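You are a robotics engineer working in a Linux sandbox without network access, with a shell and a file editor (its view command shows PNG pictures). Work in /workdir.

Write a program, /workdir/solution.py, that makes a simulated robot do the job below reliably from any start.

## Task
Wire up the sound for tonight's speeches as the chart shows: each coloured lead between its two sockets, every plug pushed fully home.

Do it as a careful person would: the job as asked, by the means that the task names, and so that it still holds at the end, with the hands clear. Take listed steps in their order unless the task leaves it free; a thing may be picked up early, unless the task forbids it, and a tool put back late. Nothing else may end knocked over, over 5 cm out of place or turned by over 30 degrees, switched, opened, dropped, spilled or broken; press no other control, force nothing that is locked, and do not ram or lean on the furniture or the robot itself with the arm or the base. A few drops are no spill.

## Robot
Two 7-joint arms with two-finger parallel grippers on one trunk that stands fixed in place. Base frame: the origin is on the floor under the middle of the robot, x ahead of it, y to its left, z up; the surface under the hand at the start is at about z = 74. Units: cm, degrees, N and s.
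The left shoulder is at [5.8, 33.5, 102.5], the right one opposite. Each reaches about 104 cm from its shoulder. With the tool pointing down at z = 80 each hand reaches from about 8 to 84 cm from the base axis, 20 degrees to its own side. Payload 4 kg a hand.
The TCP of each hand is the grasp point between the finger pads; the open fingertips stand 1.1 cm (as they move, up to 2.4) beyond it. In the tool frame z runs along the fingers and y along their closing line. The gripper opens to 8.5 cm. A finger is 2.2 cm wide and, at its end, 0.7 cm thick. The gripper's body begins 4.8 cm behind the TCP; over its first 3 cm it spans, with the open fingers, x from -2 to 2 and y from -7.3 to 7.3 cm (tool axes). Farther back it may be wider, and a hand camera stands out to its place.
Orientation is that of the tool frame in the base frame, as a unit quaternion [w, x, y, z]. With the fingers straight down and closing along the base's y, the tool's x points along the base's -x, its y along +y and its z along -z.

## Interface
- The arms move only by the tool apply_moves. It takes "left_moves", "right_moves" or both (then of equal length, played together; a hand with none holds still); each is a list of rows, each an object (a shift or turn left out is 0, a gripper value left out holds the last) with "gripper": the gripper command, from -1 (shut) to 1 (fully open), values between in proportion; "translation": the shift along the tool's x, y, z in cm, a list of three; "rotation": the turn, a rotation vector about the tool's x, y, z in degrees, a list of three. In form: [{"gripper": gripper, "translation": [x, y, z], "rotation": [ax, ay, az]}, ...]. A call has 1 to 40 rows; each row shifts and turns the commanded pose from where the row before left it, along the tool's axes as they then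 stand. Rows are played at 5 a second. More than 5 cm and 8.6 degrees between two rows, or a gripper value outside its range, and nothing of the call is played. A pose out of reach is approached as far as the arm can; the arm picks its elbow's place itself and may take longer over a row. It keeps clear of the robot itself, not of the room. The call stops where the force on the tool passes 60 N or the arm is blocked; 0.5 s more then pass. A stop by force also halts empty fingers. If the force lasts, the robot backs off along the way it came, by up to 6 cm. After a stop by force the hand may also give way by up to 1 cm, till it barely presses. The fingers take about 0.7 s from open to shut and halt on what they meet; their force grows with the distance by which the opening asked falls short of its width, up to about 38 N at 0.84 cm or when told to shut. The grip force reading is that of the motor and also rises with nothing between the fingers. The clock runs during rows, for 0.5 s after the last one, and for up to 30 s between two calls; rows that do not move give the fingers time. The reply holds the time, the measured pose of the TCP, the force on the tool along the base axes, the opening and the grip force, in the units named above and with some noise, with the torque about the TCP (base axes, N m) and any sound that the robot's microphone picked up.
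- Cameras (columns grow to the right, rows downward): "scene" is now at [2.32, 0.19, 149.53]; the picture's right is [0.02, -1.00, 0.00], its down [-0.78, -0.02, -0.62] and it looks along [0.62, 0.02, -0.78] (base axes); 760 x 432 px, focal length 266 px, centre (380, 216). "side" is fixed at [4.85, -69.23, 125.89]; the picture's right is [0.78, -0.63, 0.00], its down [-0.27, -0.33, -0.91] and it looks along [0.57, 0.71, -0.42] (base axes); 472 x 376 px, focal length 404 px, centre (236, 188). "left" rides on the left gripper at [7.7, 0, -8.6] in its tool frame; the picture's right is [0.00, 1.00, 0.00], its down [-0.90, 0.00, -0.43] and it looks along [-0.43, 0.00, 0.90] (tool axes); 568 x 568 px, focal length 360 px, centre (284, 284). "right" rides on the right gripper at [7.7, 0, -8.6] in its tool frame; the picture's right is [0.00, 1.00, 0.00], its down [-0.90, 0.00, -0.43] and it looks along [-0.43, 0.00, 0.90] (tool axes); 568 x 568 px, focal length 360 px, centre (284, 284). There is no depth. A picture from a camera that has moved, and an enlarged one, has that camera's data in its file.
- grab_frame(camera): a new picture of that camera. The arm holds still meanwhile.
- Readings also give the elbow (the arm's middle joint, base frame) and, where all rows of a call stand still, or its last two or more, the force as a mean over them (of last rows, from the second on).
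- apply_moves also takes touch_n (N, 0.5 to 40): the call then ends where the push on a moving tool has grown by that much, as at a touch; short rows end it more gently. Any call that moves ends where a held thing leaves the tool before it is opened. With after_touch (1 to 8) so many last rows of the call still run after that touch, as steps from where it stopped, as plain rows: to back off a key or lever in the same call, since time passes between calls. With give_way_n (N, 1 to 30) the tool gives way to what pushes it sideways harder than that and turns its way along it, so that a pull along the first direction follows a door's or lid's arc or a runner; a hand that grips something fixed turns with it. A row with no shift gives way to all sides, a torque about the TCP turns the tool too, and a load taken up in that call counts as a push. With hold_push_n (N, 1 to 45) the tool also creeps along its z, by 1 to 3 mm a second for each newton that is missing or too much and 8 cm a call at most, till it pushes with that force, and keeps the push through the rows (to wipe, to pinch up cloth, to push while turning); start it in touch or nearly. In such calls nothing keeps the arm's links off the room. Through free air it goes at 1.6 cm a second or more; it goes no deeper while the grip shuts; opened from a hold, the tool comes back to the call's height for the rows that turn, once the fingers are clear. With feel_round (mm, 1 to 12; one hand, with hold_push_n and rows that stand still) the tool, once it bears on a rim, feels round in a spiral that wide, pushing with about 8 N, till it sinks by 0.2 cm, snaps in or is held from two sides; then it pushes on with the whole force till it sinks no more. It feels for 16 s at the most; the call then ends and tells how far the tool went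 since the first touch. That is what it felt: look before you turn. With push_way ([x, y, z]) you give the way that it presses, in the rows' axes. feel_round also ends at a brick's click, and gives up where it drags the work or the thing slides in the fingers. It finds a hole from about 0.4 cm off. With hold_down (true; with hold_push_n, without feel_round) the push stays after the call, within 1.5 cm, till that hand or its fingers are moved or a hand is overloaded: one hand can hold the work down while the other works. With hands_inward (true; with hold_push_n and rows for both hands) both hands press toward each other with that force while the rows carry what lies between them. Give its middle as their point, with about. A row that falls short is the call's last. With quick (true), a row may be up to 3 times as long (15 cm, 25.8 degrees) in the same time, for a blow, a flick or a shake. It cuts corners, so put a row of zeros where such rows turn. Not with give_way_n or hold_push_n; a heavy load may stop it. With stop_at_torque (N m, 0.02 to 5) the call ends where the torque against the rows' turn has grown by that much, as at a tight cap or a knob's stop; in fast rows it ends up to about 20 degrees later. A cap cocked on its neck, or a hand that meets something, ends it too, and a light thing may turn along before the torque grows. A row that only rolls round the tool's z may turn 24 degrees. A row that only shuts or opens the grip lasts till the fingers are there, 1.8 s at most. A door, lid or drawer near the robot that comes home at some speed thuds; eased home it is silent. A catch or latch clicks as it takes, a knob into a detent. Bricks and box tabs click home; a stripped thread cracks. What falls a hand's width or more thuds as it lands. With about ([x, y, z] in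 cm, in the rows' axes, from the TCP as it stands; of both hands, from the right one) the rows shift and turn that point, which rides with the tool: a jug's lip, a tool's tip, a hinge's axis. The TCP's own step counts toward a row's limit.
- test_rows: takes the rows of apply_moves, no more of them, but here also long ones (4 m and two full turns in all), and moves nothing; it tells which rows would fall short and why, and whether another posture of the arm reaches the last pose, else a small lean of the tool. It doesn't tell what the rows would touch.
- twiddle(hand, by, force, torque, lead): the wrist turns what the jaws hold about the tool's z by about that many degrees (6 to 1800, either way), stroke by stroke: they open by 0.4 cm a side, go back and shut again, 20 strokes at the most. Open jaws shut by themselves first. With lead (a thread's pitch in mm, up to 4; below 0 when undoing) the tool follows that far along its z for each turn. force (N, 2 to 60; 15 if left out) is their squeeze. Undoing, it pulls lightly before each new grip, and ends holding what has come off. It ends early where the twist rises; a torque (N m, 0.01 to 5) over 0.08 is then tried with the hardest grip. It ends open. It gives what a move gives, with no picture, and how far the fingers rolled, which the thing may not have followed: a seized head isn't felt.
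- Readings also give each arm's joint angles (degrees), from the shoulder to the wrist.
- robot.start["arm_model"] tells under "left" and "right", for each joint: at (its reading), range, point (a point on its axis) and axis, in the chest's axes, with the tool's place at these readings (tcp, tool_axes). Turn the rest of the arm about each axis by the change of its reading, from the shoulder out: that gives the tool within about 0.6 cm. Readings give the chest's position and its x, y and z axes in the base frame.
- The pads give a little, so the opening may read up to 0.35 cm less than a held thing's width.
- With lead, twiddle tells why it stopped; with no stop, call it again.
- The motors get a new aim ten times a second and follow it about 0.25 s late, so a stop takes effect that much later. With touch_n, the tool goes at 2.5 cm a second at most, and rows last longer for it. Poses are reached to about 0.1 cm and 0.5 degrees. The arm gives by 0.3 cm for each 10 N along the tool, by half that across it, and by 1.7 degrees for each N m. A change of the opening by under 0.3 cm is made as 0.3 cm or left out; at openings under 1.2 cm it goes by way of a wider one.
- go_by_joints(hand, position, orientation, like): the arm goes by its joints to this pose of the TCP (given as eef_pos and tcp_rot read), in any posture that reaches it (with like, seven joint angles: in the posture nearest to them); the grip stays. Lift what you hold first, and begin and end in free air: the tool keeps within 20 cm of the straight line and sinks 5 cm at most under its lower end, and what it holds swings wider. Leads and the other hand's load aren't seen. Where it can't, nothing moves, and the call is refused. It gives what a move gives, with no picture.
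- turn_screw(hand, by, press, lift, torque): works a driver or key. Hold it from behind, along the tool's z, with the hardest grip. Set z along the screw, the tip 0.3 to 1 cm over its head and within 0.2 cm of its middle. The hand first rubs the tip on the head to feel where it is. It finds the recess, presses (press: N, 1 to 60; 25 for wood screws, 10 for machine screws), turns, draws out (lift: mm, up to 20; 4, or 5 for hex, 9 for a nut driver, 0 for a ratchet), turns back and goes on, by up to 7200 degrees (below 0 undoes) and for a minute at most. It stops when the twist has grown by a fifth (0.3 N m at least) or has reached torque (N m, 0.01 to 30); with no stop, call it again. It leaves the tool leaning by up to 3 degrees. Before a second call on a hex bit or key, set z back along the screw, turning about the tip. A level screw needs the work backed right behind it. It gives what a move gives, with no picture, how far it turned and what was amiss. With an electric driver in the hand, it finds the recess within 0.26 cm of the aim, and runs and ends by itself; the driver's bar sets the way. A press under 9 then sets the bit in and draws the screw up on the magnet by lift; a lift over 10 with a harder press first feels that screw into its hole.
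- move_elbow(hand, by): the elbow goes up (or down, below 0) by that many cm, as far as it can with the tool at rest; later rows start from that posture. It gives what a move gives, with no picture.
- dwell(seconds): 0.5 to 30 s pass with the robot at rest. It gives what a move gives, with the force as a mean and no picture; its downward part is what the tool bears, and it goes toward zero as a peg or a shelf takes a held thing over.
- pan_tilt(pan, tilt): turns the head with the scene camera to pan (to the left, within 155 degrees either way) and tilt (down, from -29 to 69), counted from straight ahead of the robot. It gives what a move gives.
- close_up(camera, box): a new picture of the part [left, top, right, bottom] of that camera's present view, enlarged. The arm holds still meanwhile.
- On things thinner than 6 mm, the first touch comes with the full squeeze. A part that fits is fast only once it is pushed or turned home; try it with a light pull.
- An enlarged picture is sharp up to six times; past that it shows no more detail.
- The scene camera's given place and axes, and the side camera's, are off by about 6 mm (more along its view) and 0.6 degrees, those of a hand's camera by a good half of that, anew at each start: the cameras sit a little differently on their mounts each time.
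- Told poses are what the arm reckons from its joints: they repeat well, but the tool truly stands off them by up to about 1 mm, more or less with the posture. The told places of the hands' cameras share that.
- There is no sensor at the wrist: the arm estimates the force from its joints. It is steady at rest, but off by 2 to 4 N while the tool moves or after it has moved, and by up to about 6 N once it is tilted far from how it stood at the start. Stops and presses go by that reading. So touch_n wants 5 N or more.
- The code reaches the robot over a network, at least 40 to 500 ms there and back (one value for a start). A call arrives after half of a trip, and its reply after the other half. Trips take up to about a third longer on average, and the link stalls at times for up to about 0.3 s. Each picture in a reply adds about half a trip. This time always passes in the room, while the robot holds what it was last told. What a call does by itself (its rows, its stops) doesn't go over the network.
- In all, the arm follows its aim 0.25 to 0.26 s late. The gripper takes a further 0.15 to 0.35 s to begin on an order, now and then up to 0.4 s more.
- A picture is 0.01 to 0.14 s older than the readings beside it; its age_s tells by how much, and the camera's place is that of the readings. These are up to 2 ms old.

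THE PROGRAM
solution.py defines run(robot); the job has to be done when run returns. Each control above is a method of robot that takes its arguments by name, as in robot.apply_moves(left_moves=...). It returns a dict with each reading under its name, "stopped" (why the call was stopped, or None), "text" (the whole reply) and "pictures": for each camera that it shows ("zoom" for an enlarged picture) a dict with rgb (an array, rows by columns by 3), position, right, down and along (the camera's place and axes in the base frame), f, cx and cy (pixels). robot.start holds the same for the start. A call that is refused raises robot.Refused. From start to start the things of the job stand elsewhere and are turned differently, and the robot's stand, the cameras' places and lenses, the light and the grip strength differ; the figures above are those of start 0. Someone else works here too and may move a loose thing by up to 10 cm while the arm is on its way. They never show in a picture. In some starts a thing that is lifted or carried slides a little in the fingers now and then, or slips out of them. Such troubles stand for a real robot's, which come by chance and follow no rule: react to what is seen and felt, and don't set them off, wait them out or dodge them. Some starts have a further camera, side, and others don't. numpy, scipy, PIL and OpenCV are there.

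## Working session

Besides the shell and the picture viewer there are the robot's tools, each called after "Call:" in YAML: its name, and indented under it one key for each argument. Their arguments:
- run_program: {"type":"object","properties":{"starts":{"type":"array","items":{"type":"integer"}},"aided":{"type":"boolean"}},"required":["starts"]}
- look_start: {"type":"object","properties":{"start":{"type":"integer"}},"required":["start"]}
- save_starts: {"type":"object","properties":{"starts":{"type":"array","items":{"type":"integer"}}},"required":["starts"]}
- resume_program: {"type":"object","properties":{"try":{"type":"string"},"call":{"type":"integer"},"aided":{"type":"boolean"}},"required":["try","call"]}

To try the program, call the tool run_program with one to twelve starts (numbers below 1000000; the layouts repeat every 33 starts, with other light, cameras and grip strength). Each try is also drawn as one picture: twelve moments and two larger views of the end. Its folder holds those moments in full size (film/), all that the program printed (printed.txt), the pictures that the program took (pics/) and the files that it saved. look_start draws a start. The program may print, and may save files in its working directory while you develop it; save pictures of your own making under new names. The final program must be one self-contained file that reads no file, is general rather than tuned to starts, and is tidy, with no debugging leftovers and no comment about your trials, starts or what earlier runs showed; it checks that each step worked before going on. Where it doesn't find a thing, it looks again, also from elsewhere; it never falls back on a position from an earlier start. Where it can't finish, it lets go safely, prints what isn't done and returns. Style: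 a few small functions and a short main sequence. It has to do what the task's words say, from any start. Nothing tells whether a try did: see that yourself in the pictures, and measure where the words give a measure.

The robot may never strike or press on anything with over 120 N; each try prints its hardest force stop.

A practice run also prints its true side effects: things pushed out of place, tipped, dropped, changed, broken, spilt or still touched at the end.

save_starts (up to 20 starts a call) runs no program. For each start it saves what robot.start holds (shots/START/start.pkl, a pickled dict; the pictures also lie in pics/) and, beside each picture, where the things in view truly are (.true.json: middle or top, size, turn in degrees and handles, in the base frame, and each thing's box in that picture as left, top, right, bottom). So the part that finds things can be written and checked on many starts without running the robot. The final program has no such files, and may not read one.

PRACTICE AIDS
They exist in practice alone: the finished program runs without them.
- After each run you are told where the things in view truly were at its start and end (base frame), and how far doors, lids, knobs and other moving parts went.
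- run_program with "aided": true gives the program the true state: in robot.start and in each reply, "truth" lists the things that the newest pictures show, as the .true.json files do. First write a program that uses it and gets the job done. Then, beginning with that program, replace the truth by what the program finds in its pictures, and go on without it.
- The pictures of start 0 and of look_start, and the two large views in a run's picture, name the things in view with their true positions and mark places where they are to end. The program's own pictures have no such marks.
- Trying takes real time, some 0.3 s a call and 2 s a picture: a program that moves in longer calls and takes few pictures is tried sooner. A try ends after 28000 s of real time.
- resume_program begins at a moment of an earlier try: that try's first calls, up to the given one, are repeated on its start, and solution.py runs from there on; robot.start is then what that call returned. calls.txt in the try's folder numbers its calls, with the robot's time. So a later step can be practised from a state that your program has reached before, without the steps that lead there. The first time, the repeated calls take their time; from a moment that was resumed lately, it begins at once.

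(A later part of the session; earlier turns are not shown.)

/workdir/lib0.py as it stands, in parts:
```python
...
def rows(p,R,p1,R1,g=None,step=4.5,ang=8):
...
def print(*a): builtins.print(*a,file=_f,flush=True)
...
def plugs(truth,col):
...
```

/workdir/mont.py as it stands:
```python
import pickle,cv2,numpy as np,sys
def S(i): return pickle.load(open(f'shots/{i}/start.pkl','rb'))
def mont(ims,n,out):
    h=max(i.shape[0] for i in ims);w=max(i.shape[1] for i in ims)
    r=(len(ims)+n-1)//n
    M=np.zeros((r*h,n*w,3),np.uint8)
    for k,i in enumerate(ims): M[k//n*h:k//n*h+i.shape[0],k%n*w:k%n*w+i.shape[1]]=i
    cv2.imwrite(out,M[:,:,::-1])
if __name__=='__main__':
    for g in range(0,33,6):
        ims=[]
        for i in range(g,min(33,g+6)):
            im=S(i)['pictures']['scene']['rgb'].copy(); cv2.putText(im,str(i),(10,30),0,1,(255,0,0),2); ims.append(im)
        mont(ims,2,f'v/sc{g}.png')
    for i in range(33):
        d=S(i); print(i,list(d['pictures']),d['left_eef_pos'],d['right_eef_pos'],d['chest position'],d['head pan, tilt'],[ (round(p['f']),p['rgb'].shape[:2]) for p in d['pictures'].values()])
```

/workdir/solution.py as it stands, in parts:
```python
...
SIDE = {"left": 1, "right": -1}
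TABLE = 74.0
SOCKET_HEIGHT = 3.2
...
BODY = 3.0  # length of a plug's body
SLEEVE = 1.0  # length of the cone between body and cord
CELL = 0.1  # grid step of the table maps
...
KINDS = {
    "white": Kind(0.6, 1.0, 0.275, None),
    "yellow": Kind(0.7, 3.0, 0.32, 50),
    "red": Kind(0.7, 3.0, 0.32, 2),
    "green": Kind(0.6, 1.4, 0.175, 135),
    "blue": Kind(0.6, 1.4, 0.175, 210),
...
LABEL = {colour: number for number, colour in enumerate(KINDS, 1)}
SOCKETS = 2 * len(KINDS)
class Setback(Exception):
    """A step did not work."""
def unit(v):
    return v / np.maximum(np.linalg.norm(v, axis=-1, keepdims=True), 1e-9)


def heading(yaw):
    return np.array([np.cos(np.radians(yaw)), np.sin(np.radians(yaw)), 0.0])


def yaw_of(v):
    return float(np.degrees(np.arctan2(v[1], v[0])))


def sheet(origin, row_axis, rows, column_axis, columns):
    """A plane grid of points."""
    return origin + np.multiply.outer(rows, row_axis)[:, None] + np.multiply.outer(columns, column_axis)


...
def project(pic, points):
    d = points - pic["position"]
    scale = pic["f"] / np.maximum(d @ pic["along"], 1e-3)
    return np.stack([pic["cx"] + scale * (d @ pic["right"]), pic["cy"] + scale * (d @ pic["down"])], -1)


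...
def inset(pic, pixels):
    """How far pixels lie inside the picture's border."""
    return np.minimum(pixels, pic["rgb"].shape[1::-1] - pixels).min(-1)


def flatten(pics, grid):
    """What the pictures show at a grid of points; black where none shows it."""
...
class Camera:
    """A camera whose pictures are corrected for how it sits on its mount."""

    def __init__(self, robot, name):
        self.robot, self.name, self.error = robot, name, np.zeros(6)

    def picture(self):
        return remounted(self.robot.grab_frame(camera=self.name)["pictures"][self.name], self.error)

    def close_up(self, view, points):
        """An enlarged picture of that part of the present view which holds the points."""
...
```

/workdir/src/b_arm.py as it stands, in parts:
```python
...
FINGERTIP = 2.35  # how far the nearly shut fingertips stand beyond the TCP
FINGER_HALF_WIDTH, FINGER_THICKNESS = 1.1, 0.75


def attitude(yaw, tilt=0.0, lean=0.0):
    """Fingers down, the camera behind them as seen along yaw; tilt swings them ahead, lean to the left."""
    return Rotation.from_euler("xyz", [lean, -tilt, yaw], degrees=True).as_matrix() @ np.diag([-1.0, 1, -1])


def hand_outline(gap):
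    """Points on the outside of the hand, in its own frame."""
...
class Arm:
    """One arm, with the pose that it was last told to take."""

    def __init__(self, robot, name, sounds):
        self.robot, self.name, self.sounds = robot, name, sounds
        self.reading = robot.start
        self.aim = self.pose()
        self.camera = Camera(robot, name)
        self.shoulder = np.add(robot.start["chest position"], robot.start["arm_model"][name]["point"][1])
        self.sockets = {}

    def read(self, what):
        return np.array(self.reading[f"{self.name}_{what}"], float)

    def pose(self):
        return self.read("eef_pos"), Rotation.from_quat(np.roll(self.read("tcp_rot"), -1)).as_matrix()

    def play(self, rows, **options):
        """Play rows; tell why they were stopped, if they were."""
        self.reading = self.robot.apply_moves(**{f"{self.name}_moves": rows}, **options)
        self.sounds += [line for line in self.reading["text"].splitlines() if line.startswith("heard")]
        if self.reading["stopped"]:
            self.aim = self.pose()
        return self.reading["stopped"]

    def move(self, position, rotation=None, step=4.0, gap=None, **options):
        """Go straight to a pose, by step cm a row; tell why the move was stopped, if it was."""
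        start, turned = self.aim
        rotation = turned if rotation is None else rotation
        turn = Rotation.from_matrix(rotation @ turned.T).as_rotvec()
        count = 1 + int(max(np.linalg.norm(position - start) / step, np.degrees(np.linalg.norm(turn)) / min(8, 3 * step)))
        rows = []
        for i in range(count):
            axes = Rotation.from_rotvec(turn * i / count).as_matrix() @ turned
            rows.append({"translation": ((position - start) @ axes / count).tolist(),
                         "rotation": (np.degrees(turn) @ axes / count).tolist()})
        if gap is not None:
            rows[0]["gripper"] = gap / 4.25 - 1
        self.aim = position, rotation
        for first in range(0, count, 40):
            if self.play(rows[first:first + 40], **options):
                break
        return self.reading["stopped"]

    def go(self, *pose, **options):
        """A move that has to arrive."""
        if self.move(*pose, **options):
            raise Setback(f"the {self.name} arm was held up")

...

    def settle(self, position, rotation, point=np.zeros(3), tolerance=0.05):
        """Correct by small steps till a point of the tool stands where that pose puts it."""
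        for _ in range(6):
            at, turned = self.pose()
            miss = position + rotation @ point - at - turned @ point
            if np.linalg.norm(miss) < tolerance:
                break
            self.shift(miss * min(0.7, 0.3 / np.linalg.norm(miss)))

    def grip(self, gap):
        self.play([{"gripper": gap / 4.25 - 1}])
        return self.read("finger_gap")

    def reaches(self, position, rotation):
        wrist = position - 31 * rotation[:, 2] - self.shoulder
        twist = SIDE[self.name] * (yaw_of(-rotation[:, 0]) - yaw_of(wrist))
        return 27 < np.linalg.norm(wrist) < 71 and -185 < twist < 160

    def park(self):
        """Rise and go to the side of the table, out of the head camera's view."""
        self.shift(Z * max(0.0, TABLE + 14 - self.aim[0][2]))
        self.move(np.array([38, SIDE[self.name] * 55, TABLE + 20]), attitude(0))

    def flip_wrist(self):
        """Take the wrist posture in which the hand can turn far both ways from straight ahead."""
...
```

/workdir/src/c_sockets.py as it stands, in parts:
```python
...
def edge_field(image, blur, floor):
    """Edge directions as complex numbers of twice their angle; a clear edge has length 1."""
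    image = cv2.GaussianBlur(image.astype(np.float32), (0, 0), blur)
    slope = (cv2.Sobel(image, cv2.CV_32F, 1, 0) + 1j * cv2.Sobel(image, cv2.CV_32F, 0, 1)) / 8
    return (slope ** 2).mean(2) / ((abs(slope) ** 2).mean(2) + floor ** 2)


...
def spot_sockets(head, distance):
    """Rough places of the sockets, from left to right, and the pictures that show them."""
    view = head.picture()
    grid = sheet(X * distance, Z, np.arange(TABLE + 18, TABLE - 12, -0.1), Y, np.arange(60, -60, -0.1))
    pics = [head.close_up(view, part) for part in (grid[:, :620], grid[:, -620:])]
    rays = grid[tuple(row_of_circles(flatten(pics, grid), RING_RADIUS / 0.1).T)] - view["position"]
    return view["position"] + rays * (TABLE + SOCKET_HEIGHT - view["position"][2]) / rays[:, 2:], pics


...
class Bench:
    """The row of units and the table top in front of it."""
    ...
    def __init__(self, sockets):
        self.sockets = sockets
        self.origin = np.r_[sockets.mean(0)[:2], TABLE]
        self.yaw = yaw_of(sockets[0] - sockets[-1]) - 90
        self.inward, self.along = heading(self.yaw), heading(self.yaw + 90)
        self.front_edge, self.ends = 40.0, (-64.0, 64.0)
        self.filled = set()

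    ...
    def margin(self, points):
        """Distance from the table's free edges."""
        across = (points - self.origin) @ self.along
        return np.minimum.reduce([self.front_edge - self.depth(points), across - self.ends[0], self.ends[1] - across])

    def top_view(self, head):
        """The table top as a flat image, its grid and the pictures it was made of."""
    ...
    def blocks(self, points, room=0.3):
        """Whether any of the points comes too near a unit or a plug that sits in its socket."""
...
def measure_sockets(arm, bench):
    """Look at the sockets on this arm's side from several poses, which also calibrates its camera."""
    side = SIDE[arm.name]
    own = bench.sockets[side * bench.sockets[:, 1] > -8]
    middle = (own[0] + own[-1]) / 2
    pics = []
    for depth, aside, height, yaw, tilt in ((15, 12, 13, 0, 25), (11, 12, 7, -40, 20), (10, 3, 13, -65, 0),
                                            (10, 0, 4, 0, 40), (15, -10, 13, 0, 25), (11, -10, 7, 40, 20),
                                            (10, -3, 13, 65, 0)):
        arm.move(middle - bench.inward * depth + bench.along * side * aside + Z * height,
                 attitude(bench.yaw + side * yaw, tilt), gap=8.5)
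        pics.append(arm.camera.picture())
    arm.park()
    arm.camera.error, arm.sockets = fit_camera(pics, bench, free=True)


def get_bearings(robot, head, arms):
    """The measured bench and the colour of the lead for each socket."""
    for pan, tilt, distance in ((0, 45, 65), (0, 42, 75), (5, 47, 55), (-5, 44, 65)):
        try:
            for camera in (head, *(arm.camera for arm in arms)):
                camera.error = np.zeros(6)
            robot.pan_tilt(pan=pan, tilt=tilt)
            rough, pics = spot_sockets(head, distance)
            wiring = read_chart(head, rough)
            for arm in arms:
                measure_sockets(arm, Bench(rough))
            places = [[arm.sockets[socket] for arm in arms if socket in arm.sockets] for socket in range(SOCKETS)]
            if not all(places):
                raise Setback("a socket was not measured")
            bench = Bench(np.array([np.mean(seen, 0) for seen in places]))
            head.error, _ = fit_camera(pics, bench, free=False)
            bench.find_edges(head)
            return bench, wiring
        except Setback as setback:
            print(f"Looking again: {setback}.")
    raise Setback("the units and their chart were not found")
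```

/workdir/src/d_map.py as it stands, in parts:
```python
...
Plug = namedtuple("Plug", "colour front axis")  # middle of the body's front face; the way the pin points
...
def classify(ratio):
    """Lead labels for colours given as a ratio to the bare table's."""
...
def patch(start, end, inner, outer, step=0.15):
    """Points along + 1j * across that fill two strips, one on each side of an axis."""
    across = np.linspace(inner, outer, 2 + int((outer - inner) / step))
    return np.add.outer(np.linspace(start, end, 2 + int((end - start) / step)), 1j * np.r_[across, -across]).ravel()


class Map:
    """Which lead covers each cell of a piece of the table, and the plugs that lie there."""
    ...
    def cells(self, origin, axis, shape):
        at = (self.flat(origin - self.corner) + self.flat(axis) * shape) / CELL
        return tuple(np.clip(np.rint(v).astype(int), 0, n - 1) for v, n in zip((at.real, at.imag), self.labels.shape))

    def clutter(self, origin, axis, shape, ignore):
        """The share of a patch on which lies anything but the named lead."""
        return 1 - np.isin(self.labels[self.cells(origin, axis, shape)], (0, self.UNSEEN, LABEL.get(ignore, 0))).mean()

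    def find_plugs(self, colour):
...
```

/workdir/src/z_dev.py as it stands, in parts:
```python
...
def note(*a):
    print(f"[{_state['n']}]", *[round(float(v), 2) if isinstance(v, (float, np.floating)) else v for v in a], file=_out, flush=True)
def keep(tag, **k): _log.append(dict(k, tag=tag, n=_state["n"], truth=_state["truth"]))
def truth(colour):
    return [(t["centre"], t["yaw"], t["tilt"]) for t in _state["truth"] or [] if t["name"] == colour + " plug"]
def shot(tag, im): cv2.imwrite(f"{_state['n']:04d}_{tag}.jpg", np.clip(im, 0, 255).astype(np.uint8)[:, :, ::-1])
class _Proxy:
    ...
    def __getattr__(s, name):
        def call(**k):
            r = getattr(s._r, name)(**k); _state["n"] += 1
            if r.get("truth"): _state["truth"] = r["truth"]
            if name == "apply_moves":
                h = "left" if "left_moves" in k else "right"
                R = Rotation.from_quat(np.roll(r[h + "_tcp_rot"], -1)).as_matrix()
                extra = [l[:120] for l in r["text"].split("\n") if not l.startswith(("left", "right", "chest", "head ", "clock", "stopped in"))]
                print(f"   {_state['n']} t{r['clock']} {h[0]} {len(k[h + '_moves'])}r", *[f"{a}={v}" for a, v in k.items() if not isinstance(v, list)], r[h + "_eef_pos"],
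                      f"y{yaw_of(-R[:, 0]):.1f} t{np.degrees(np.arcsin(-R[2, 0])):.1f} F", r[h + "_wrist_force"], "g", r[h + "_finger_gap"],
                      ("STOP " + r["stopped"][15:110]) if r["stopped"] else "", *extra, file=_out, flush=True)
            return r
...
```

View /workdir/v/a.png

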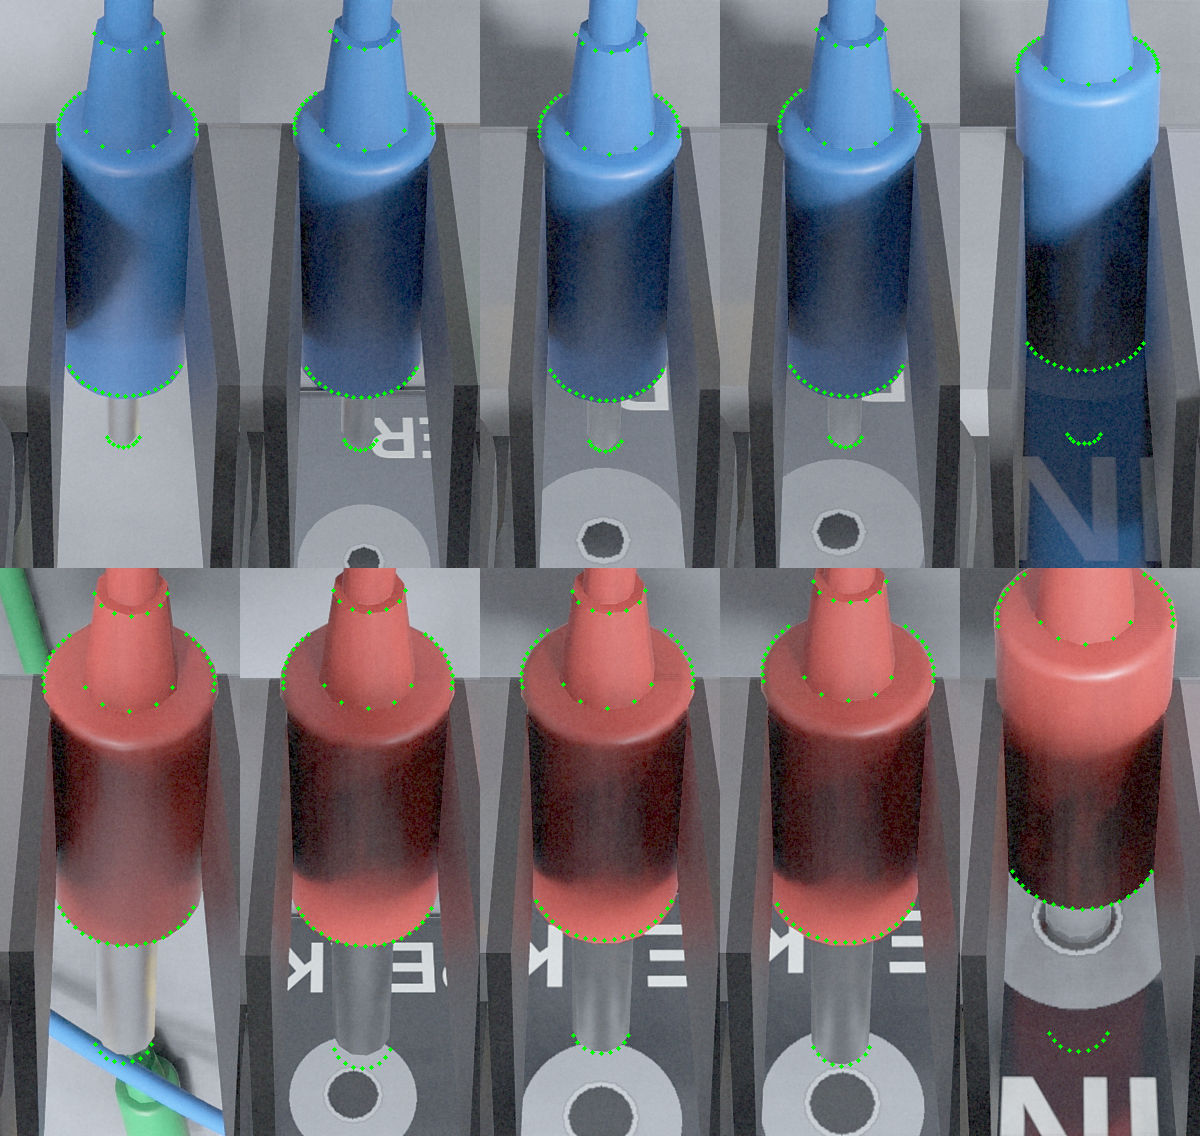

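```bash
cd /workdir && python3 - <<'EOF'
s=open('src/c_sockets.py').read()
a=s.index('    middle = (own[0] + own[-1]) / 2'); b=s.index('        pics.append(arm.camera.picture())')
s=s[:a]+'''    middle, outward = (own[0] + own[-1]) / 2, side * (own[0] - own[-1]) / 2
    pics = []
    for depth, aside, height, yaw, tilt in ((15, 0.8, 13, 0, 25), (11, 0.7, 7, 20, 25), (11, 0.6, 7, -40, 20),
                                            (10, 0.15, 13, -65, 0), (10, 0, 4, 0, 40), (15, -0.7, 13, -10, 25),
                                            (11, -0.7, 7, 15, 25), (10, -0.3, 13, 65, 0)):
        arm.move(middle - bench.inward * depth + outward * aside + Z * height,
                 attitude(bench.yaw + side * yaw, tilt), gap=8.5)
'''+s[b:]
open('src/c_sockets.py','w').write(s)
EOF
cat > src/e_hand.py <<'EOF'
# ---------------------------------------------------------------- plugs in the fingers and in the sockets

def plug_rims(colour):
    """Points on the rims of a plug seen from behind and above, and their directions, as (ahead, aside, up)."""
    kind = KINDS[colour]
    rims = [(-BODY - SLEEVE, 0.28, 0, 80, 4), (-BODY, 0.38, 0, 70, 3), (0.05 - BODY, kind.radius, 80, 135, 10),
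            (-0.05, kind.radius, 0, 65, 10), (kind.pin - 0.05, kind.pin_radius, 0, 70, 5)]
    ahead, radius, angle = np.array([(ahead, radius, side * angle) for ahead, radius, first, last, count in rims
                                     for angle in np.radians(np.linspace(first, last, count)) for side in (-1, 1)]).T
    return np.c_[ahead, radius * np.sin(angle), radius * np.cos(angle)], np.c_[0 * ahead, np.cos(angle), -np.sin(angle)]


def rim_match(pic, colour, fronts, axes, blur):
    """For each pose of a plug, how well its rims lie on edges in the picture (1 at most)."""
    rims, tangents = plug_rims(colour)
    edges = edge_field(np.sqrt(pic["rgb"] + 4.0), blur, 0.06 / blur ** 0.5)
    pixels, onward = (project(pic, fronts[:, None] + points @ axes.swapaxes(-1, -2))
                      for points in (rims, rims + 0.01 * tangents))
    column, row = np.clip(pixels.astype(int), 0, np.array(edges.shape[::-1]) - 1).T
    return -(edges[row, column].T * np.exp(-2j * np.angle((onward - pixels) @ [1, 1j]))).real.mean(1)


def fit_held_plug(pic, plug):
    """Shift and tip a plug between the fingers till it fits the picture; both are in the tool's frame."""
    middle = plug.front - plug.axis * BODY / 2
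    ray = unit((middle - pic["position"]) * [1, 0, 1])
    best = np.zeros(4)
    for blur, steps, counts in ((3.5, (0.04, 0.2, 0.05, 1.5), (30, 4, 2, 14)),
                                (1.5, (0.01, 0.05, 0.015, 0.3), (5, 6, 4, 7))):
        tries = best + (np.indices(2 * np.array(counts) + 1).reshape(4, -1).T - counts) * steps
        turns = Rotation.from_rotvec(np.outer(tries[:, 3], Y), degrees=True).as_matrix()
        axes = turns @ np.c_[plug.axis, Y, np.cross(plug.axis, Y)]
        fronts = middle + tries[:, :3] @ [np.cross(ray, Y), ray, Y] + axes[..., 0] * BODY / 2
        match = rim_match(pic, plug.colour, fronts, axes, blur)
        choice = (match - 0.02 * np.linalg.norm(tries / [0.3, 0.15, 0.3, 2.5], axis=1)).argmax()
        best = tries[choice]
    note("held", best, match[choice])  #DEV
    if match[choice] < 0.4:
        raise Setback(f"the {plug.colour} plug does not sit well in the fingers")
    return Plug(plug.colour, fronts[choice], axes[choice, :, 0])


def inspect(arm, plug):
    """Measure how the plug sits in the fingers now."""
    position, rotation = arm.pose()
    area = sheet(plug.front, plug.axis, [-BODY - 2, KINDS[plug.colour].pin + 2], Y, [-1, 1])
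    pic = arm.camera.close_up(arm.camera.picture(), position + area @ rotation.T)
    pic.update({axis: pic[axis] @ rotation for axis in ("right", "down", "along")},
               position=(pic["position"] - position) @ rotation)
    keep("held", pic=pic, plug=tuple(plug), pose=arm.pose(), sockets=arm.sockets)  #DEV
    return fit_held_plug(pic, plug)


def seat_gap(pics, bench, socket, colour):
    """How far the plug in a socket stands from fully home, or None if the socket is empty."""
    mouth = bench.sockets[socket]
    pic = max(pics, key=lambda pic: inset(pic, project(pic, mouth)))
    aside = unit(np.cross(pic["position"] - mouth, bench.inward))
    gaps = np.arange(-0.3, KINDS[colour].pin, 0.02)
    match = rim_match(pic, colour, mouth - np.outer(gaps, bench.inward),
                      np.c_[bench.inward, aside, np.cross(bench.inward, aside)], 1.0)
    _state.setdefault("seat", {})[socket] = f"{gaps[match.argmax()]:.2f}/{match.max():.2f}"  #DEV
    return gaps[match.argmax()] if match.max() > 0.35 else None


EOF
cat > src/f_moves.py <<'EOF'
# ---------------------------------------------------------------- handling

CARRY_HEIGHT = 6.0
SNAG = 12  # a pull that ends a move with a lead in hand


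def standing(point, rotation, gap):
    """Where the TCP is when the fingertips stand on the table around a point."""
    lowest = (hand_outline(gap) @ rotation[2]).min()
    return np.r_[(point - rotation[:, 2] * FINGERTIP)[:2], TABLE + 0.1 - lowest]


def can_stand(arm, bench, point, rotation, gap):
    position = standing(point, rotation, gap)
    return (bench.margin(point) > 1 and arm.reaches(position, rotation)
            and not bench.blocks(position + hand_outline(gap) @ rotation.T))


def set_down(arm, point, rotation, gap, leeway):
    """Lower the fingertips till they touch the table, or something less than leeway above it."""
    position = standing(point, rotation, gap)
    arm.go(position + Z * 6, rotation, gap=gap)
    arm.go(position + Z * 1.8, step=1, touch_n=8)
    arm.settle(position + Z * 1.8, rotation, Z * FINGERTIP, 0.12)
    arm.shift(Z * -2.1, step=0.25, touch_n=6)
    height = arm.pose()[0][2] - position[2]
    note("down", height)  #DEV
    arm.shift(Z * 0.08)
    if height > leeway:
        raise Setback("something lies under the fingers")


def look_closer(arm, bench, point, way, height):
    """Map the table around a point with the hand camera, for things of that height."""
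    point = np.r_[point[:2], TABLE + height]
    above = point + way * 2 + Z * 11
    arm.go(above - bench.inward * max(0.0, 8.5 - bench.depth(above)), attitude(yaw_of(way)), gap=6)
    steps = np.arange(-9, 9, CELL)
    grid = sheet(point, -X, steps, -Y, steps)
    return Map(bench, flatten([arm.camera.picture()], grid), grid)


def grasp(plug, socket):
    """Where and how the fingers take a plug; they slant more where the tall speaker would be in the hand's way."""
    return plug.front - plug.axis * 1.9, attitude(yaw_of(plug.axis), 15 if socket == Bench.SPEAKER else 8)


def crowding(table, plug):
    """How much of other leads lies on top of a plug, and how much where the fingers go."""
    kind = KINDS[plug.colour]
    return (table.clutter(plug.front, plug.axis, patch(-BODY, kind.pin - 0.2, 0, 0.1), plug.colour, metal=False),
            table.clutter(plug.front, plug.axis, patch(-3.2, -0.6, kind.radius, kind.radius + 1.3), plug.colour))


def pick(arm, bench, plug, socket):
    """Take a plug from the table; tell where it is in the tool's frame."""
    radius = KINDS[plug.colour].radius
    table = look_closer(arm, bench, plug.front, plug.axis, radius)
    near = [seen for seen in table.plugs[plug.colour]
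            if np.linalg.norm(seen.front - plug.front) < 2.5 and seen.axis @ plug.axis > 0.8]
    if not near or not can_stand(arm, bench, *grasp(near[0], socket), 1.6):
        raise Setback(f"the {plug.colour} plug is not where it was seen")
    plug = near[0]
    note("pick", plug.front + plug.axis * (KINDS[plug.colour].pin - 4) / 2, yaw_of(plug.axis), *crowding(table, plug), truth(plug.colour))  #DEV
    set_down(arm, *grasp(plug, socket), 2 * radius + (0.6 if crowding(table, plug)[1] else 1.2), 0.55)
    if abs(arm.grip(0) - 2 * radius) > 0.15:
        raise Setback(f"the fingers did not close on the {plug.colour} plug alone")
    position, rotation = arm.pose()
    return Plug(plug.colour, (plug.front - position) @ rotation * [1, 0, 1], unit(plug.axis @ rotation * [1, 0, 1]))


def level_pose(plug, tip, yaw):
    """The pose that holds a plug level, its pin's tip at that point."""
    rotation = attitude(yaw, np.degrees(np.arcsin(plug.axis[2])))
    return tip - rotation @ pin_tip(plug), rotation


def pin_tip(plug):
    return plug.front + plug.axis * KINDS[plug.colour].pin


def carry(arm, bench, plug, socket):
    """Bring a plug before its socket, turning it early so that the cord bows away from the units."""
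    goal, rotation = level_pose(plug, arm.sockets[socket] - bench.inward * 7 + Z * (CARRY_HEIGHT - SOCKET_HEIGHT), bench.yaw)
    arm.go(np.r_[arm.aim[0][:2], goal[2]], touch_n=SNAG)
    aside = (arm.aim[0] - goal) @ bench.along
    if aside * (arm.aim[1] @ plug.axis @ bench.along) > 10:
        arm.go(goal + bench.along * aside / 2, rotation, touch_n=SNAG)
    else:
        arm.go(arm.aim[0] - bench.inward * max(0.0, 9 - bench.depth(arm.aim[0])), touch_n=SNAG)
    arm.go(goal, rotation, touch_n=SNAG)


def press(arm, bench, point, at_rest, force):
    """Push on by small steps, giving way to side loads, till the plug has snapped and goes no deeper."""
    position, rotation = arm.pose()
    line = before = position + rotation @ point
    arm.sounds.clear()
    for _ in range(30):
        position, turned = arm.pose()
        at, load = position + turned @ point, arm.read("wrist_force") - at_rest
        if -load @ bench.inward > force or arm.heard("snap") and (at - before) @ bench.inward < 0.06:
            break
        sideways = 0.4 * (line - at) + 0.025 * load
        step = sideways + bench.inward * (0.2 - sideways @ bench.inward)
        righted = (Rotation.from_matrix(rotation @ turned.T) ** 0.8).as_matrix() @ arm.aim[1]
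        before = at
        if arm.move(arm.aim[0] + (arm.aim[1] - righted) @ point + step, righted, step=0.5):
            break
    arm.move(*arm.pose(), step=0.5)
    return arm.heard("snap")


def press_by_sleeve(arm, bench, socket, gap):
    """Push on the shoulder of a plug that stands gap from home; this grip cannot slide or cock it."""
    rotation, corner = attitude(bench.yaw, 30), np.array([-1.1, 0, FINGERTIP - 0.3])
    position = arm.sockets[socket] - bench.inward * (gap + BODY + 0.35) - rotation @ corner
    arm.go(position, rotation, step=1, touch_n=SNAG)
    arm.settle(position, rotation, corner, 0.1)
    at_rest = arm.read("wrist_force")
    note("sleeve")  #DEV
    if arm.grip(0) > 0.5:
        press(arm, bench, corner, at_rest, 44)
    arm.grip(2.6)


def insert(arm, bench, plug, socket):
    """Feel the pin into its socket and push it home."""
    mouth, pin = arm.sockets[socket], KINDS[plug.colour].pin
    waiting = arm.aim
    for spiral in (4, 6, 8):
        plug = inspect(arm, plug)
        position, rotation = level_pose(plug, mouth - bench.inward * 0.7, bench.yaw)
        arm.go(position - bench.inward * 1.5, rotation, touch_n=SNAG)
        arm.go(position, step=0.5)
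        arm.settle(position, rotation, pin_tip(plug), 0.1)
        at_rest = arm.read("wrist_force")
        note("aligned", arm.place(plug.front + plug.axis * (pin - 4) / 2), mouth, truth(plug.colour))  #DEV
        arm.sounds.clear()
        arm.play([{}] * 3, feel_round=spiral, hold_push_n=11, push_way=(bench.inward @ rotation).tolist(),
                 about=pin_tip(plug).tolist())
        arm.aim = arm.pose()
        note("felt", arm.place(pin_tip(plug)) - mouth, truth(plug.colour))  #DEV
        home = arm.heard("snap")
        if home or (arm.place(pin_tip(plug)) - mouth) @ bench.inward > 0.3 * pin:
            break
        arm.shift(bench.inward * -2.5, step=0.5)
        arm.go(*waiting, touch_n=SNAG)
    else:
        raise Setback(f"the {plug.colour} pin did not find its socket")
    gap = (mouth - arm.place(plug.front)) @ bench.inward
    if pin < 2:
        home |= press(arm, bench, plug.front, at_rest, 22)
    arm.grip(2.6)
    if not home:
        press_by_sleeve(arm, bench, socket, gap)
    note("done", truth(plug.colour))  #DEV


def withdraw(arm, bench):
    """Lay down whatever the hand holds, let go and leave the table."""
    if arm.gap == 0 and arm.read("finger_gap") > 0.2:
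        if arm.pose()[0][2] > TABLE + 3.6:
            arm.shift(-bench.inward * max(0.0, 10 - bench.depth(arm.aim[0])), touch_n=25)
            arm.shift(Z * (TABLE + FINGERTIP - arm.aim[0][2]), step=0.4, touch_n=6)
        arm.grip(2.6)
    arm.shift(Z * 5 - bench.inward * 1.5)
    arm.park()


EOF
cat > src/g_plan.py <<'EOF'
# ---------------------------------------------------------------- freeing plugs that cannot be picked up

End = namedtuple("End", "plug seen socket")  # a loose end of a lead, whether its plug shows, and where it goes


def servers(arms, bench, socket):
    """The arms that can plug into a socket, the nearer one first."""
    mouth = bench.sockets[socket]
    able = [arm for arm in arms if socket in arm.sockets and arm.reaches(mouth + Z * 2, attitude(bench.yaw, 8))]
    return sorted(able, key=lambda arm: np.linalg.norm(arm.shoulder - mouth))


def picker(arms, bench, plug, socket):
    """An arm that can take the plug to its socket, if there is one."""
    return next((arm for arm in servers(arms, bench, socket) if can_stand(arm, bench, *grasp(plug, socket), 2.6)), None)


def pinch_place(arms, bench, table, cord, colour):
    """An arm and the first free place along a cord that it can pinch, or None."""
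    for i in np.argsort(cord.distance):
        point, way = cord.points[i], cord.way[i]
        if cord.distance[i] > 5 and not table.clutter(point, way, patch(-1.5, 1.5, 0, 1.7), colour):
            for arm in sorted(arms, key=lambda arm: np.linalg.norm(arm.shoulder - point)):
                if can_stand(arm, bench, point, attitude(yaw_of(way)), 2):
                    return arm, i
    return None


def better_place(arms, bench, table, end, tethered):
    """The shift that brings a loose end to a clear part of the table where it can be picked up."""
    plug = end.plug

    def cost(shift):
        moved = plug._replace(front=plug.front + shift)
        return (100 * table.clutter(moved.front, plug.axis, patch(-4.5, 3, 0, 2.5, 0.3), plug.colour, metal=False)
                + 20 * (picker(arms, bench, moved, end.socket) is None)
                + 3 * max(0, 10 - bench.depth(moved.front)) + 3 * max(0, (6 if end.seen else 14) - bench.margin(moved.front))
                + 0.3 * np.linalg.norm(shift) + 0.2 * np.linalg.norm(moved.front - bench.sockets[end.socket])
                + (10 if tethered else 0.3) * max(0, shift @ plug.axis))

    return min((heading(yaw) * length for yaw in range(0, 360, 20) for length in (5, 7, 10, 14, 18)), key=cost)


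def drag(arm, bench, colour, point, way, shift):
    """Pinch a cord and pull it along the table."""
    table = look_closer(arm, bench, point + way * 2, way, 0.25)
    cord = table.cord(colour, point + way * 6)
    i = np.linalg.norm(cord.points - point, axis=1).argmin()
    if np.linalg.norm(cord.points[i] - point) > 1.5 or cord.way[i] @ way < 0.8:
        raise Setback(f"the {colour} cord is not where it was seen")
    set_down(arm, cord.points[i], attitude(yaw_of(cord.way[i])), 1.6, 0.3)
    if arm.grip(0) < 0.15:
        raise Setback(f"the fingers missed the {colour} cord")
    goal = arm.aim[0] + shift + Z * 1.8
    arm.go(arm.aim[0] + Z * 1.8 + way * min(0.0, shift @ way) / 2, touch_n=SNAG)
    arm.go(goal - bench.inward * max(0.0, 8 - bench.depth(goal)), touch_n=SNAG)


def rake(arms, bench, table, cord):
    """Hook shut fingers behind a lead that lies close to the units and pull it out."""
    for i in np.argsort(abs(cord.distance - 4)):
        point = cord.points[i]
        for yaw, tilt, lean, behind in ((0, 8, 0, 1.8), (0, 25, 0, 1.8), (90, 0, -38, 1.4), (-90, 0, 38, 1.4)):
            spot, rotation = point + bench.inward * behind, attitude(bench.yaw + yaw, tilt, lean)
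            for arm in sorted(arms, key=lambda arm: np.linalg.norm(arm.shoulder - point)):
                if (bench.depth(point) < 8 and can_stand(arm, bench, spot, rotation, 0)
                        and not table.clutter(spot, bench.inward, patch(0.6 - behind, 0.8, 0, 0.9), None)):
                    note("rake", arm.name, point, cord.distance[i], yaw, tilt, lean)  #DEV
                    arm.go(standing(spot, rotation, 0) + Z * 8 - bench.inward * 8, rotation, gap=0)
                    set_down(arm, spot, rotation, 0, 0.6)
                    arm.shift(bench.inward * (bench.depth(point) - 11), touch_n=SNAG)
                    return
    raise Setback("a lead lies where the fingers cannot get at it")


def free(arms, bench, table, end, tethered):
    cord = table.cord(end.plug.colour, end.plug.front)
    place = pinch_place(arms, bench, table, cord, end.plug.colour)
    if place is None or bench.depth(end.plug.front) < 8 and cord.distance[place[1]] > 14:
        return rake(arms, bench, table, cord)
    arm, i = place
    shift = better_place(arms, bench, table, end, tethered)
    note("drag", arm.name, cord.points[i], cord.distance[i], shift)  #DEV
    return drag(arm, bench, end.plug.colour, cord.points[i], cord.way[i], shift)


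# ---------------------------------------------------------------- the job

def far_end(table, colour, start):
    """A stand-in for the plug at the visible end of a cord that is farthest from start."""
    cord = table.cord(colour, start)
    last = np.argsort(cord.distance)[-4:]
    return Plug(colour, cord.points[last[-1]], unit(-cord.way[last].sum(0)))


def loose_ends(table, bench, colour, sockets):
    """The ends of a lead that are not plugged in; the left one goes to the left socket."""
    empty = [socket for socket in sockets if socket not in bench.filled]
    ends = [(plug, True) for plug in table.plugs[colour][:len(empty)]]
    while len(ends) < len(empty):
        known = [plug.front for plug, _ in ends] + [bench.sockets[socket] for socket in sockets if socket not in empty]
        ends.append((far_end(table, colour, known[0] if known else bench.origin), False))
    ends.sort(key=lambda end: -end[0].front @ bench.along)
    return [End(*end, socket) for end, socket in zip(ends, empty)]


def choose(arms, bench, table, wiring, tries):
    """The loose end to see to next, and the arm that can pick it up, if one can."""
    options = []
    for colour in KINDS:
        sockets = [socket for socket in range(SOCKETS) if wiring[socket] == colour]
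        ends = loose_ends(table, bench, colour, sockets)
        for end in ends:
            on_top, beside = crowding(table, end.plug)
            stuck = not end.seen or on_top > 0.03 or tries[end.socket] % 3 == 2
            arm = None if stuck else picker(arms, bench, end.plug, end.socket)
            backward = (end.plug.front - bench.sockets[end.socket]) @ bench.along * (1 if end.socket == sockets[0] else -1)
            cost = min(bench.depth(other.plug.front) for other in ends) + 2 * max(0, backward - 8) if len(ends) == 2 else -30
            options.append((cost + 30 * (arm is None) + 60 * beside + 8 * tries[end.socket], end, arm))
    note("options", [(end.socket, round(cost), arm and arm.name[0]) for cost, end, arm in options])  #DEV
    return min(options, key=lambda option: option[0])[1:]


def survey(head, bench, wiring):
    """Map the table; tell for each plug that is in its socket but not home how far out it stands."""
    image, grid, pics = bench.top_view(head)
    gaps = {socket: seat_gap(pics, bench, socket, colour) for socket, colour in enumerate(wiring)}
    bench.filled = {socket for socket, gap in gaps.items() if gap is not None}
    note("SURVEY", sorted(bench.filled), *_state["seat"].values()); shot("top", image)  #DEV
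    keep("survey", pics=pics, sockets=bench.sockets, edges=(bench.front_edge, bench.ends))  #DEV
    return Map(bench, image, grid), {socket: gaps[socket] for socket in bench.filled if gaps[socket] > 0.2}


def work(arms, bench, table, wiring, proud, tries):
    """Do one thing that brings the job on."""
    if proud:
        socket = min(proud, key=tries.__getitem__)
        tries[socket] += 1
        arm = servers(arms, bench, socket)[0]
        arm.go(bench.sockets[socket] - bench.inward * 7 + Z * 7, attitude(bench.yaw, 30), gap=2.6)
        return press_by_sleeve(arm, bench, socket, proud[socket])
    end, arm = choose(arms, bench, table, wiring, tries)
    tries[end.socket] += 1
    note("TASK", end.socket, end.plug.colour, end.plug.front, yaw_of(end.plug.axis), end.seen, arm and arm.name)  #DEV
    if arm is None:
        return free(arms, bench, table, end, any(wiring[socket] == end.plug.colour for socket in bench.filled))
    plug = pick(arm, bench, end.plug, end.socket)
    carry(arm, bench, plug, end.socket)
    return insert(arm, bench, plug, end.socket)


def run(robot):
    head, arms = Camera(robot, "scene"), [Arm(robot, name) for name in SIDE]
    for arm in arms:
        arm.flip_wrist()
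        arm.park()
    bench, wiring = get_bearings(robot, head, arms)
    keep("bearings", head=head.error, arms=[(a.camera.error, a.sockets, a.shoulder) for a in arms], bench=dict(vars(bench)), wiring=wiring)  #DEV
    tries = Counter()
    table, proud = survey(head, bench, wiring)
    for _ in range(22):
        if len(bench.filled) == SOCKETS and not proud:
            break
        try:
            work(arms, bench, table, wiring, proud, tries)
        except Setback as setback:
            print(f"Trying again: {setback}.")
            note("SETBACK", setback)  #DEV
        for arm in arms:
            if not arm.parked:
                withdraw(arm, bench)
        table, proud = survey(head, bench, wiring)
    print("filled", sorted(bench.filled), proud, dict(tries))
EOF
python3 - <<'EOF'
s=open('/workdir/src/b_arm.py').read()
s=s.replace('''    def __init__(self, robot, name, sounds):
        self.robot, self.name, self.sounds = robot, name, sounds
        self.reading = robot.start
        self.aim = self.pose()
''','''    def __init__(self, robot, name):
        self.robot, self.name = robot, name
        self.reading, self.sounds = robot.start, []
        self.aim, self.gap, self.parked = self.pose(), 8.5, False
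''')
s=s.replace('''    def play(self, rows''','''    def place(self, point):
        """Where a point of the tool stands."""
        position, rotation = self.pose()
        return position + rotation @ point

    def heard(self, sound):
        return any(sound in line for line in self.sounds)

    def play(self, rows''')
s=s.replace('''        self.sounds += [line''','''        self.parked = False
        self.sounds += [line''')
s=s.replace('''            rows[0]["gripper"] = gap / 4.25 - 1
''','''            self.gap, rows[0]["gripper"] = gap, gap / 4.25 - 1
''')
s=s.replace('''    def settle(self, position, rotation, point=np.zeros(3), tolerance=0.05):''','''    def settle(self, position, rotation, point, tolerance):''')
s=s.replace('''        for _ in range(6):
            at, turned = self.pose()
            miss = position + rotation @ point - at - turned @ point
''','''        for _ in range(4):
            miss = position + rotation @ point - self.place(point)
''')
s=s.replace('''    def grip(self, gap):
''','''    def grip(self, gap):
        self.gap = gap
''')
s=s.replace('''TABLE + 20]), attitude(0))
''','''TABLE + 20]), attitude(0))
        self.parked = True
''')
s=s.replace("FINGER_HALF_WIDTH, FINGER_THICKNESS = 1.1, 0.75\n","")
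open('/workdir/src/b_arm.py','w').write(s)
s=open('/workdir/src/d_map.py').read()
s=s.replace('''    def clutter(self, origin, axis, shape, ignore):
        """The share of a patch on which lies anything but the named lead."""
        return 1 - np.isin(self.labels[self.cells(origin, axis, shape)], (0, self.UNSEEN, LABEL.get(ignore, 0))).mean()
''','''    def clutter(self, origin, axis, shape, ignore, metal=True):
        """The share of a patch on which lies anything but the named lead; pins count if metal."""
        harmless = 0, self.UNSEEN, LABEL.get(ignore, 0), 0 if metal else self.METAL
        return 1 - np.isin(self.labels[self.cells(origin, axis, shape)], harmless).mean()
''')
open('/workdir/src/d_map.py','w').write(s)
EOF
python3 -c "import scipy;print(scipy.__version__)"
cat > b.sh <<'EOF'
cd /workdir; cat src/[a-g]_*.py src/z_dev.py > solution.py; python3 -m pyflakes solution.py 2>/dev/null || python3 -m py_compile solution.py
EOF
sed -i 's/"stopped in"))/"stopped in", "stops so far"))/' src/z_dev.py; sh b.sh
```

```text
1.16.1
```

Call:
run_program:
  starts: [8]
  aided: true

```text
start 8: the program ran to its end; ended at 493 s after 309 calls; force stops 0; side effects: none; picture: runs/012_start8/film.png
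truly, at the start (base frame, cm): white lead middle [59.7, 23.0, 74.3]; white plug middle [59.0, 42.3, 74.6], turned -179.0 degrees; white plug middle [60.2, 3.8, 74.6], turned 2.0 degrees; yellow lead middle [53.9, -15.4, 74.3]; yellow plug middle [53.8, 4.9, 74.7], turned -180.0 degrees; yellow plug middle [54.5, -35.7, 74.7], turned 1.0 degrees; red lead middle [51.3, 5.7, 74.3]; red plug middle [52.6, 29.0, 74.7], turned 176.0 degrees; red plug middle [49.7, -17.5, 74.7], turned -3.0 degrees; green lead middle [47.2, -4.0, 74.2]; green plug middle [45.1, 26.5, 74.6], turned 5.0 degrees; green plug middle [49.6, -34.4, 74.6], turned -176.0 degrees; blue lead middle [40.6, 7.9, 74.3]; blue plug middle [37.9, 35.3, 74.6], turned -175.0 degrees; blue plug middle [43.0, -19.5, 74.6], turned 6.0 degrees
truly, at the end (base frame, cm): white lead middle [59.7, 23.0, 74.3]; white plug middle [59.0, 42.3, 74.6], turned -179.0 degrees; white plug middle [60.2, 3.8, 74.6], turned 2.0 degrees; yellow lead middle [53.9, -15.4, 74.3]; yellow plug middle [53.8, 4.9, 74.7], turned -180.0 degrees; yellow plug middle [54.5, -35.7, 74.7], turned 1.0 degrees; red lead middle [51.3, 5.7, 74.3]; red plug middle [52.6, 29.0, 74.7], turned 176.0 degrees; red plug middle [49.7, -17.5, 74.7], turned -3.0 degrees; green lead middle [47.2, -4.0, 74.2]; green plug middle [45.1, 26.5, 74.6], turned 5.0 degrees; green plug middle [49.6, -34.4, 74.6], turned -176.0 degrees; blue lead middle [40.6, 7.9, 74.3]; blue plug middle [37.9, 35.3, 74.6], turned -175.0 degrees; blue plug middle [43.0, -19.5, 74.6], turned 6.0 degrees
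filled [3, 5, 7] {3: np.float64(2.920000000000003), 5: np.float64(2.880000000000003), 7: np.float64(2.920000000000003)} {2: 4, 3: 6, 5: 7, 7: 5}
```

```bash
cd /workdir; grep "^\[" runs/012_start8/out.txt | cut -c1-220 | head -8; tail -1 runs/012_start8/out.txt; python3 - <<'EOF'
import pickle,cv2
from mont import mont
L=pickle.load(open('runs/012_start8/log.pkl','rb'))
mont([p['rgb'] for p in L[1]['pics']],2,'v/a.png'); print([(p['f'],p['rgb'].shape) for p in L[1]['pics']])
EOF
```

```text
[34] fit [ 0.    0.11 -0.8  -0.06  0.09 -0.18] 34 {0: 2, 1: 5, 2: 7, 3: 6, 4: 5, 5: 4, 6: 2, 7: 1} 0.06 [[ 64.53  64.53  64.53  64.54  64.54  64.54  64.54  64.55  64.55  64.55]
[52] fit [-0.25  0.23  0.29  0.25  0.2   0.03] 31 {7: 6, 8: 6, 9: 4, 6: 5, 4: 3, 5: 4, 2: 1, 3: 1} 0.04 [[ 64.28  64.33  64.36  64.41  64.43  64.46  64.49  64.54  64.59  64.62]
[52] fit [ 0.82  0.2  -0.08 -0.42  0.44  0.83] 10 {0: 1, 1: 1, 2: 1, 3: 1, 4: 1, 5: 1, 6: 1, 7: 1, 8: 1, 9: 1} 0.12 [[ 64.53  64.53  64.53  64.54  64.49  64.5   64.51  64.54  64.59  64.62]
[58] SURVEY [2, 3, 5] -0.24/0.32 0.08/0.31 2.92/0.37 2.92/0.38 -0.26/0.25 2.94/0.41 0.12/0.28 2.98/0.34 1.36/0.34 -0.18/0.30
[61] sleeve
[69] SURVEY [2, 3, 5] -0.24/0.29 -0.26/0.33 2.92/0.35 2.94/0.41 -0.26/0.26 2.94/0.41 0.06/0.27 2.92/0.33 1.38/0.34 -0.24/0.29
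[72] sleeve
[80] SURVEY [2, 3, 5, 7] -0.30/0.30 -0.18/0.33 -0.30/0.39 2.94/0.37 1.30/0.29 2.90/0.43 0.06/0.28 2.98/0.36 1.38/0.32 -0.18/0.31
[307] END real 349
[(949.9, (432, 760, 3)), (964.7, (432, 760, 3))]
```

View /workdir/v/a.png

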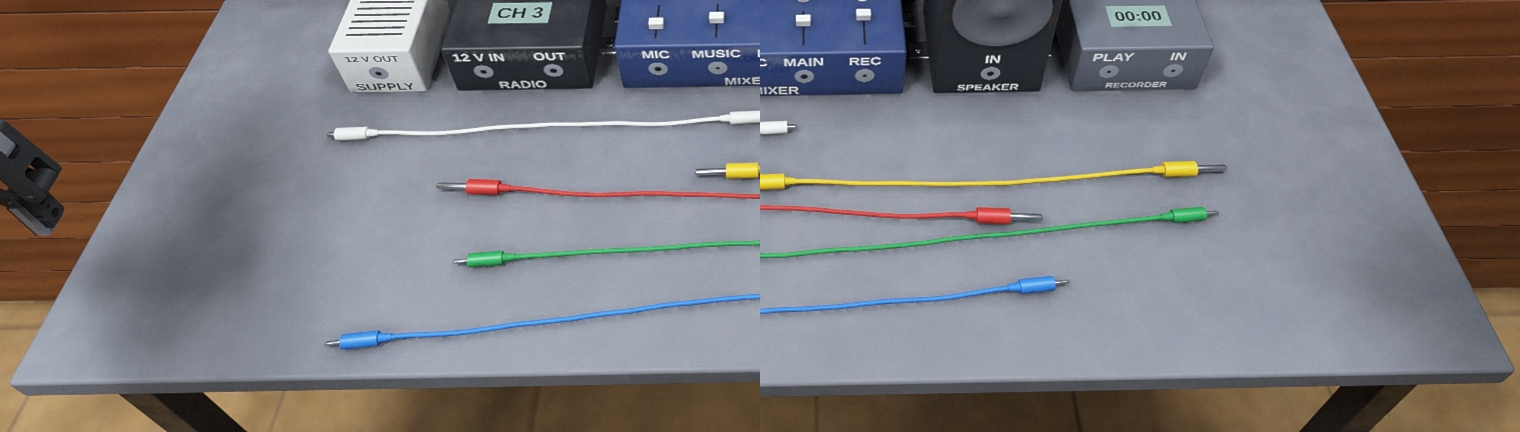

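```bash
cd /workdir && python3 - <<'EOF'
s=open('src/e_hand.py').read()
a=s.index('def seat_gap')
s=s[:a]+'''def seat_gap(pics, bench, grey, socket, colour):
    """How far the plug in a socket stands from fully home, or None if the socket is empty."""
    mouth = bench.sockets[socket]
    pic = max(pics, key=lambda pic: inset(pic, project(pic, mouth)))
    labels = classify(flatten([pic], sheet(mouth, -bench.inward, np.arange(2, 4.3, 0.1), bench.along, [-0.05, 0.05])) / grey)
    aside = unit(np.cross(pic["position"] - mouth, bench.inward))
    gaps = np.arange(-0.3, KINDS[colour].pin, 0.02)
    match = rim_match(pic, colour, mouth - np.outer(gaps, bench.inward),
                      np.c_[bench.inward, aside, np.cross(bench.inward, aside)], 1.0)
    _state.setdefault("seat", {})[socket] = f"{np.mean(labels == LABEL[colour]):.1f}:{gaps[match.argmax()]:.2f}/{match.max():.2f}"  #DEV
    return 0*gaps[match.argmax()] if np.mean(labels == LABEL[colour]) > 0.7 else None


'''
open('src/e_hand.py','w').write(s)
s=open('src/g_plan.py').read()
s=s.replace('''    gaps = {socket: seat_gap(pics, bench, socket''','''    table = Map(bench, image, grid)
    gaps = {socket: seat_gap(pics, bench, table.grey, socket''').replace("return Map(bench, image, grid), {","return table, {").replace("range(22)","range(14)")
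open('src/g_plan.py','w').write(s)
EOF
sh b.sh
```

```text
(no output)
```

Call:
run_program:
  starts: [8]
  aided: true

```text
start 8: the program ran to its end; ended at 695 s after 442 calls; force stops 0; side effects: none; picture: runs/013_start8/film.png
truly, at the start (base frame, cm): white lead middle [59.7, 23.0, 74.3]; white plug middle [59.0, 42.3, 74.6], turned -179.0 degrees; white plug middle [60.2, 3.8, 74.6], turned 2.0 degrees; yellow lead middle [53.9, -15.4, 74.3]; yellow plug middle [53.8, 4.9, 74.7], turned -180.0 degrees; yellow plug middle [54.5, -35.7, 74.7], turned 1.0 degrees; red lead middle [51.3, 5.7, 74.3]; red plug middle [52.6, 29.0, 74.7], turned 176.0 degrees; red plug middle [49.7, -17.5, 74.7], turned -3.0 degrees; green lead middle [47.2, -4.0, 74.2]; green plug middle [45.1, 26.5, 74.6], turned 5.0 degrees; green plug middle [49.6, -34.4, 74.6], turned -176.0 degrees; blue lead middle [40.6, 7.9, 74.3]; blue plug middle [37.9, 35.3, 74.6], turned -175.0 degrees; blue plug middle [43.0, -19.5, 74.6], turned 6.0 degrees
truly, at the end (base frame, cm): white lead middle [52.8, 35.3, 75.6]; white plug middle [63.0, 40.5, 77.2], turned -73.0 degrees; white plug middle [63.0, 30.0, 77.2], turned -90.0 degrees; yellow lead middle [52.8, 17.9, 75.6]; yellow plug middle [64.0, 23.0, 77.2], turned 88.0 degrees; yellow plug middle [64.0, 12.5, 77.2], turned -90.0 degrees; red lead middle [51.8, -9.5, 75.6]; red plug middle [64.0, 0.5, 77.2], turned -90.0 degrees; red plug middle [64.0, -18.0, 77.2], turned 91.0 degrees; green lead middle [50.4, -10.4, 75.2]; green plug middle [63.2, 6.5, 77.2], turned -88.0 degrees; green plug middle [63.2, -29.8, 77.2], turned -95.0 degrees; blue lead middle [50.6, -20.9, 75.4]; blue plug middle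 [63.2, -5.5, 77.2], turned -88.0 degrees; blue plug middle [63.2, -36.2, 77.2], turned 110.0 degrees
filled [0, 1, 2, 3, 4, 5, 6, 7, 8, 9] {} {2: 1, 3: 1, 8: 1, 4: 1, 7: 1, 5: 2, 9: 1, 6: 1, 0: 2, 1: 1}
```

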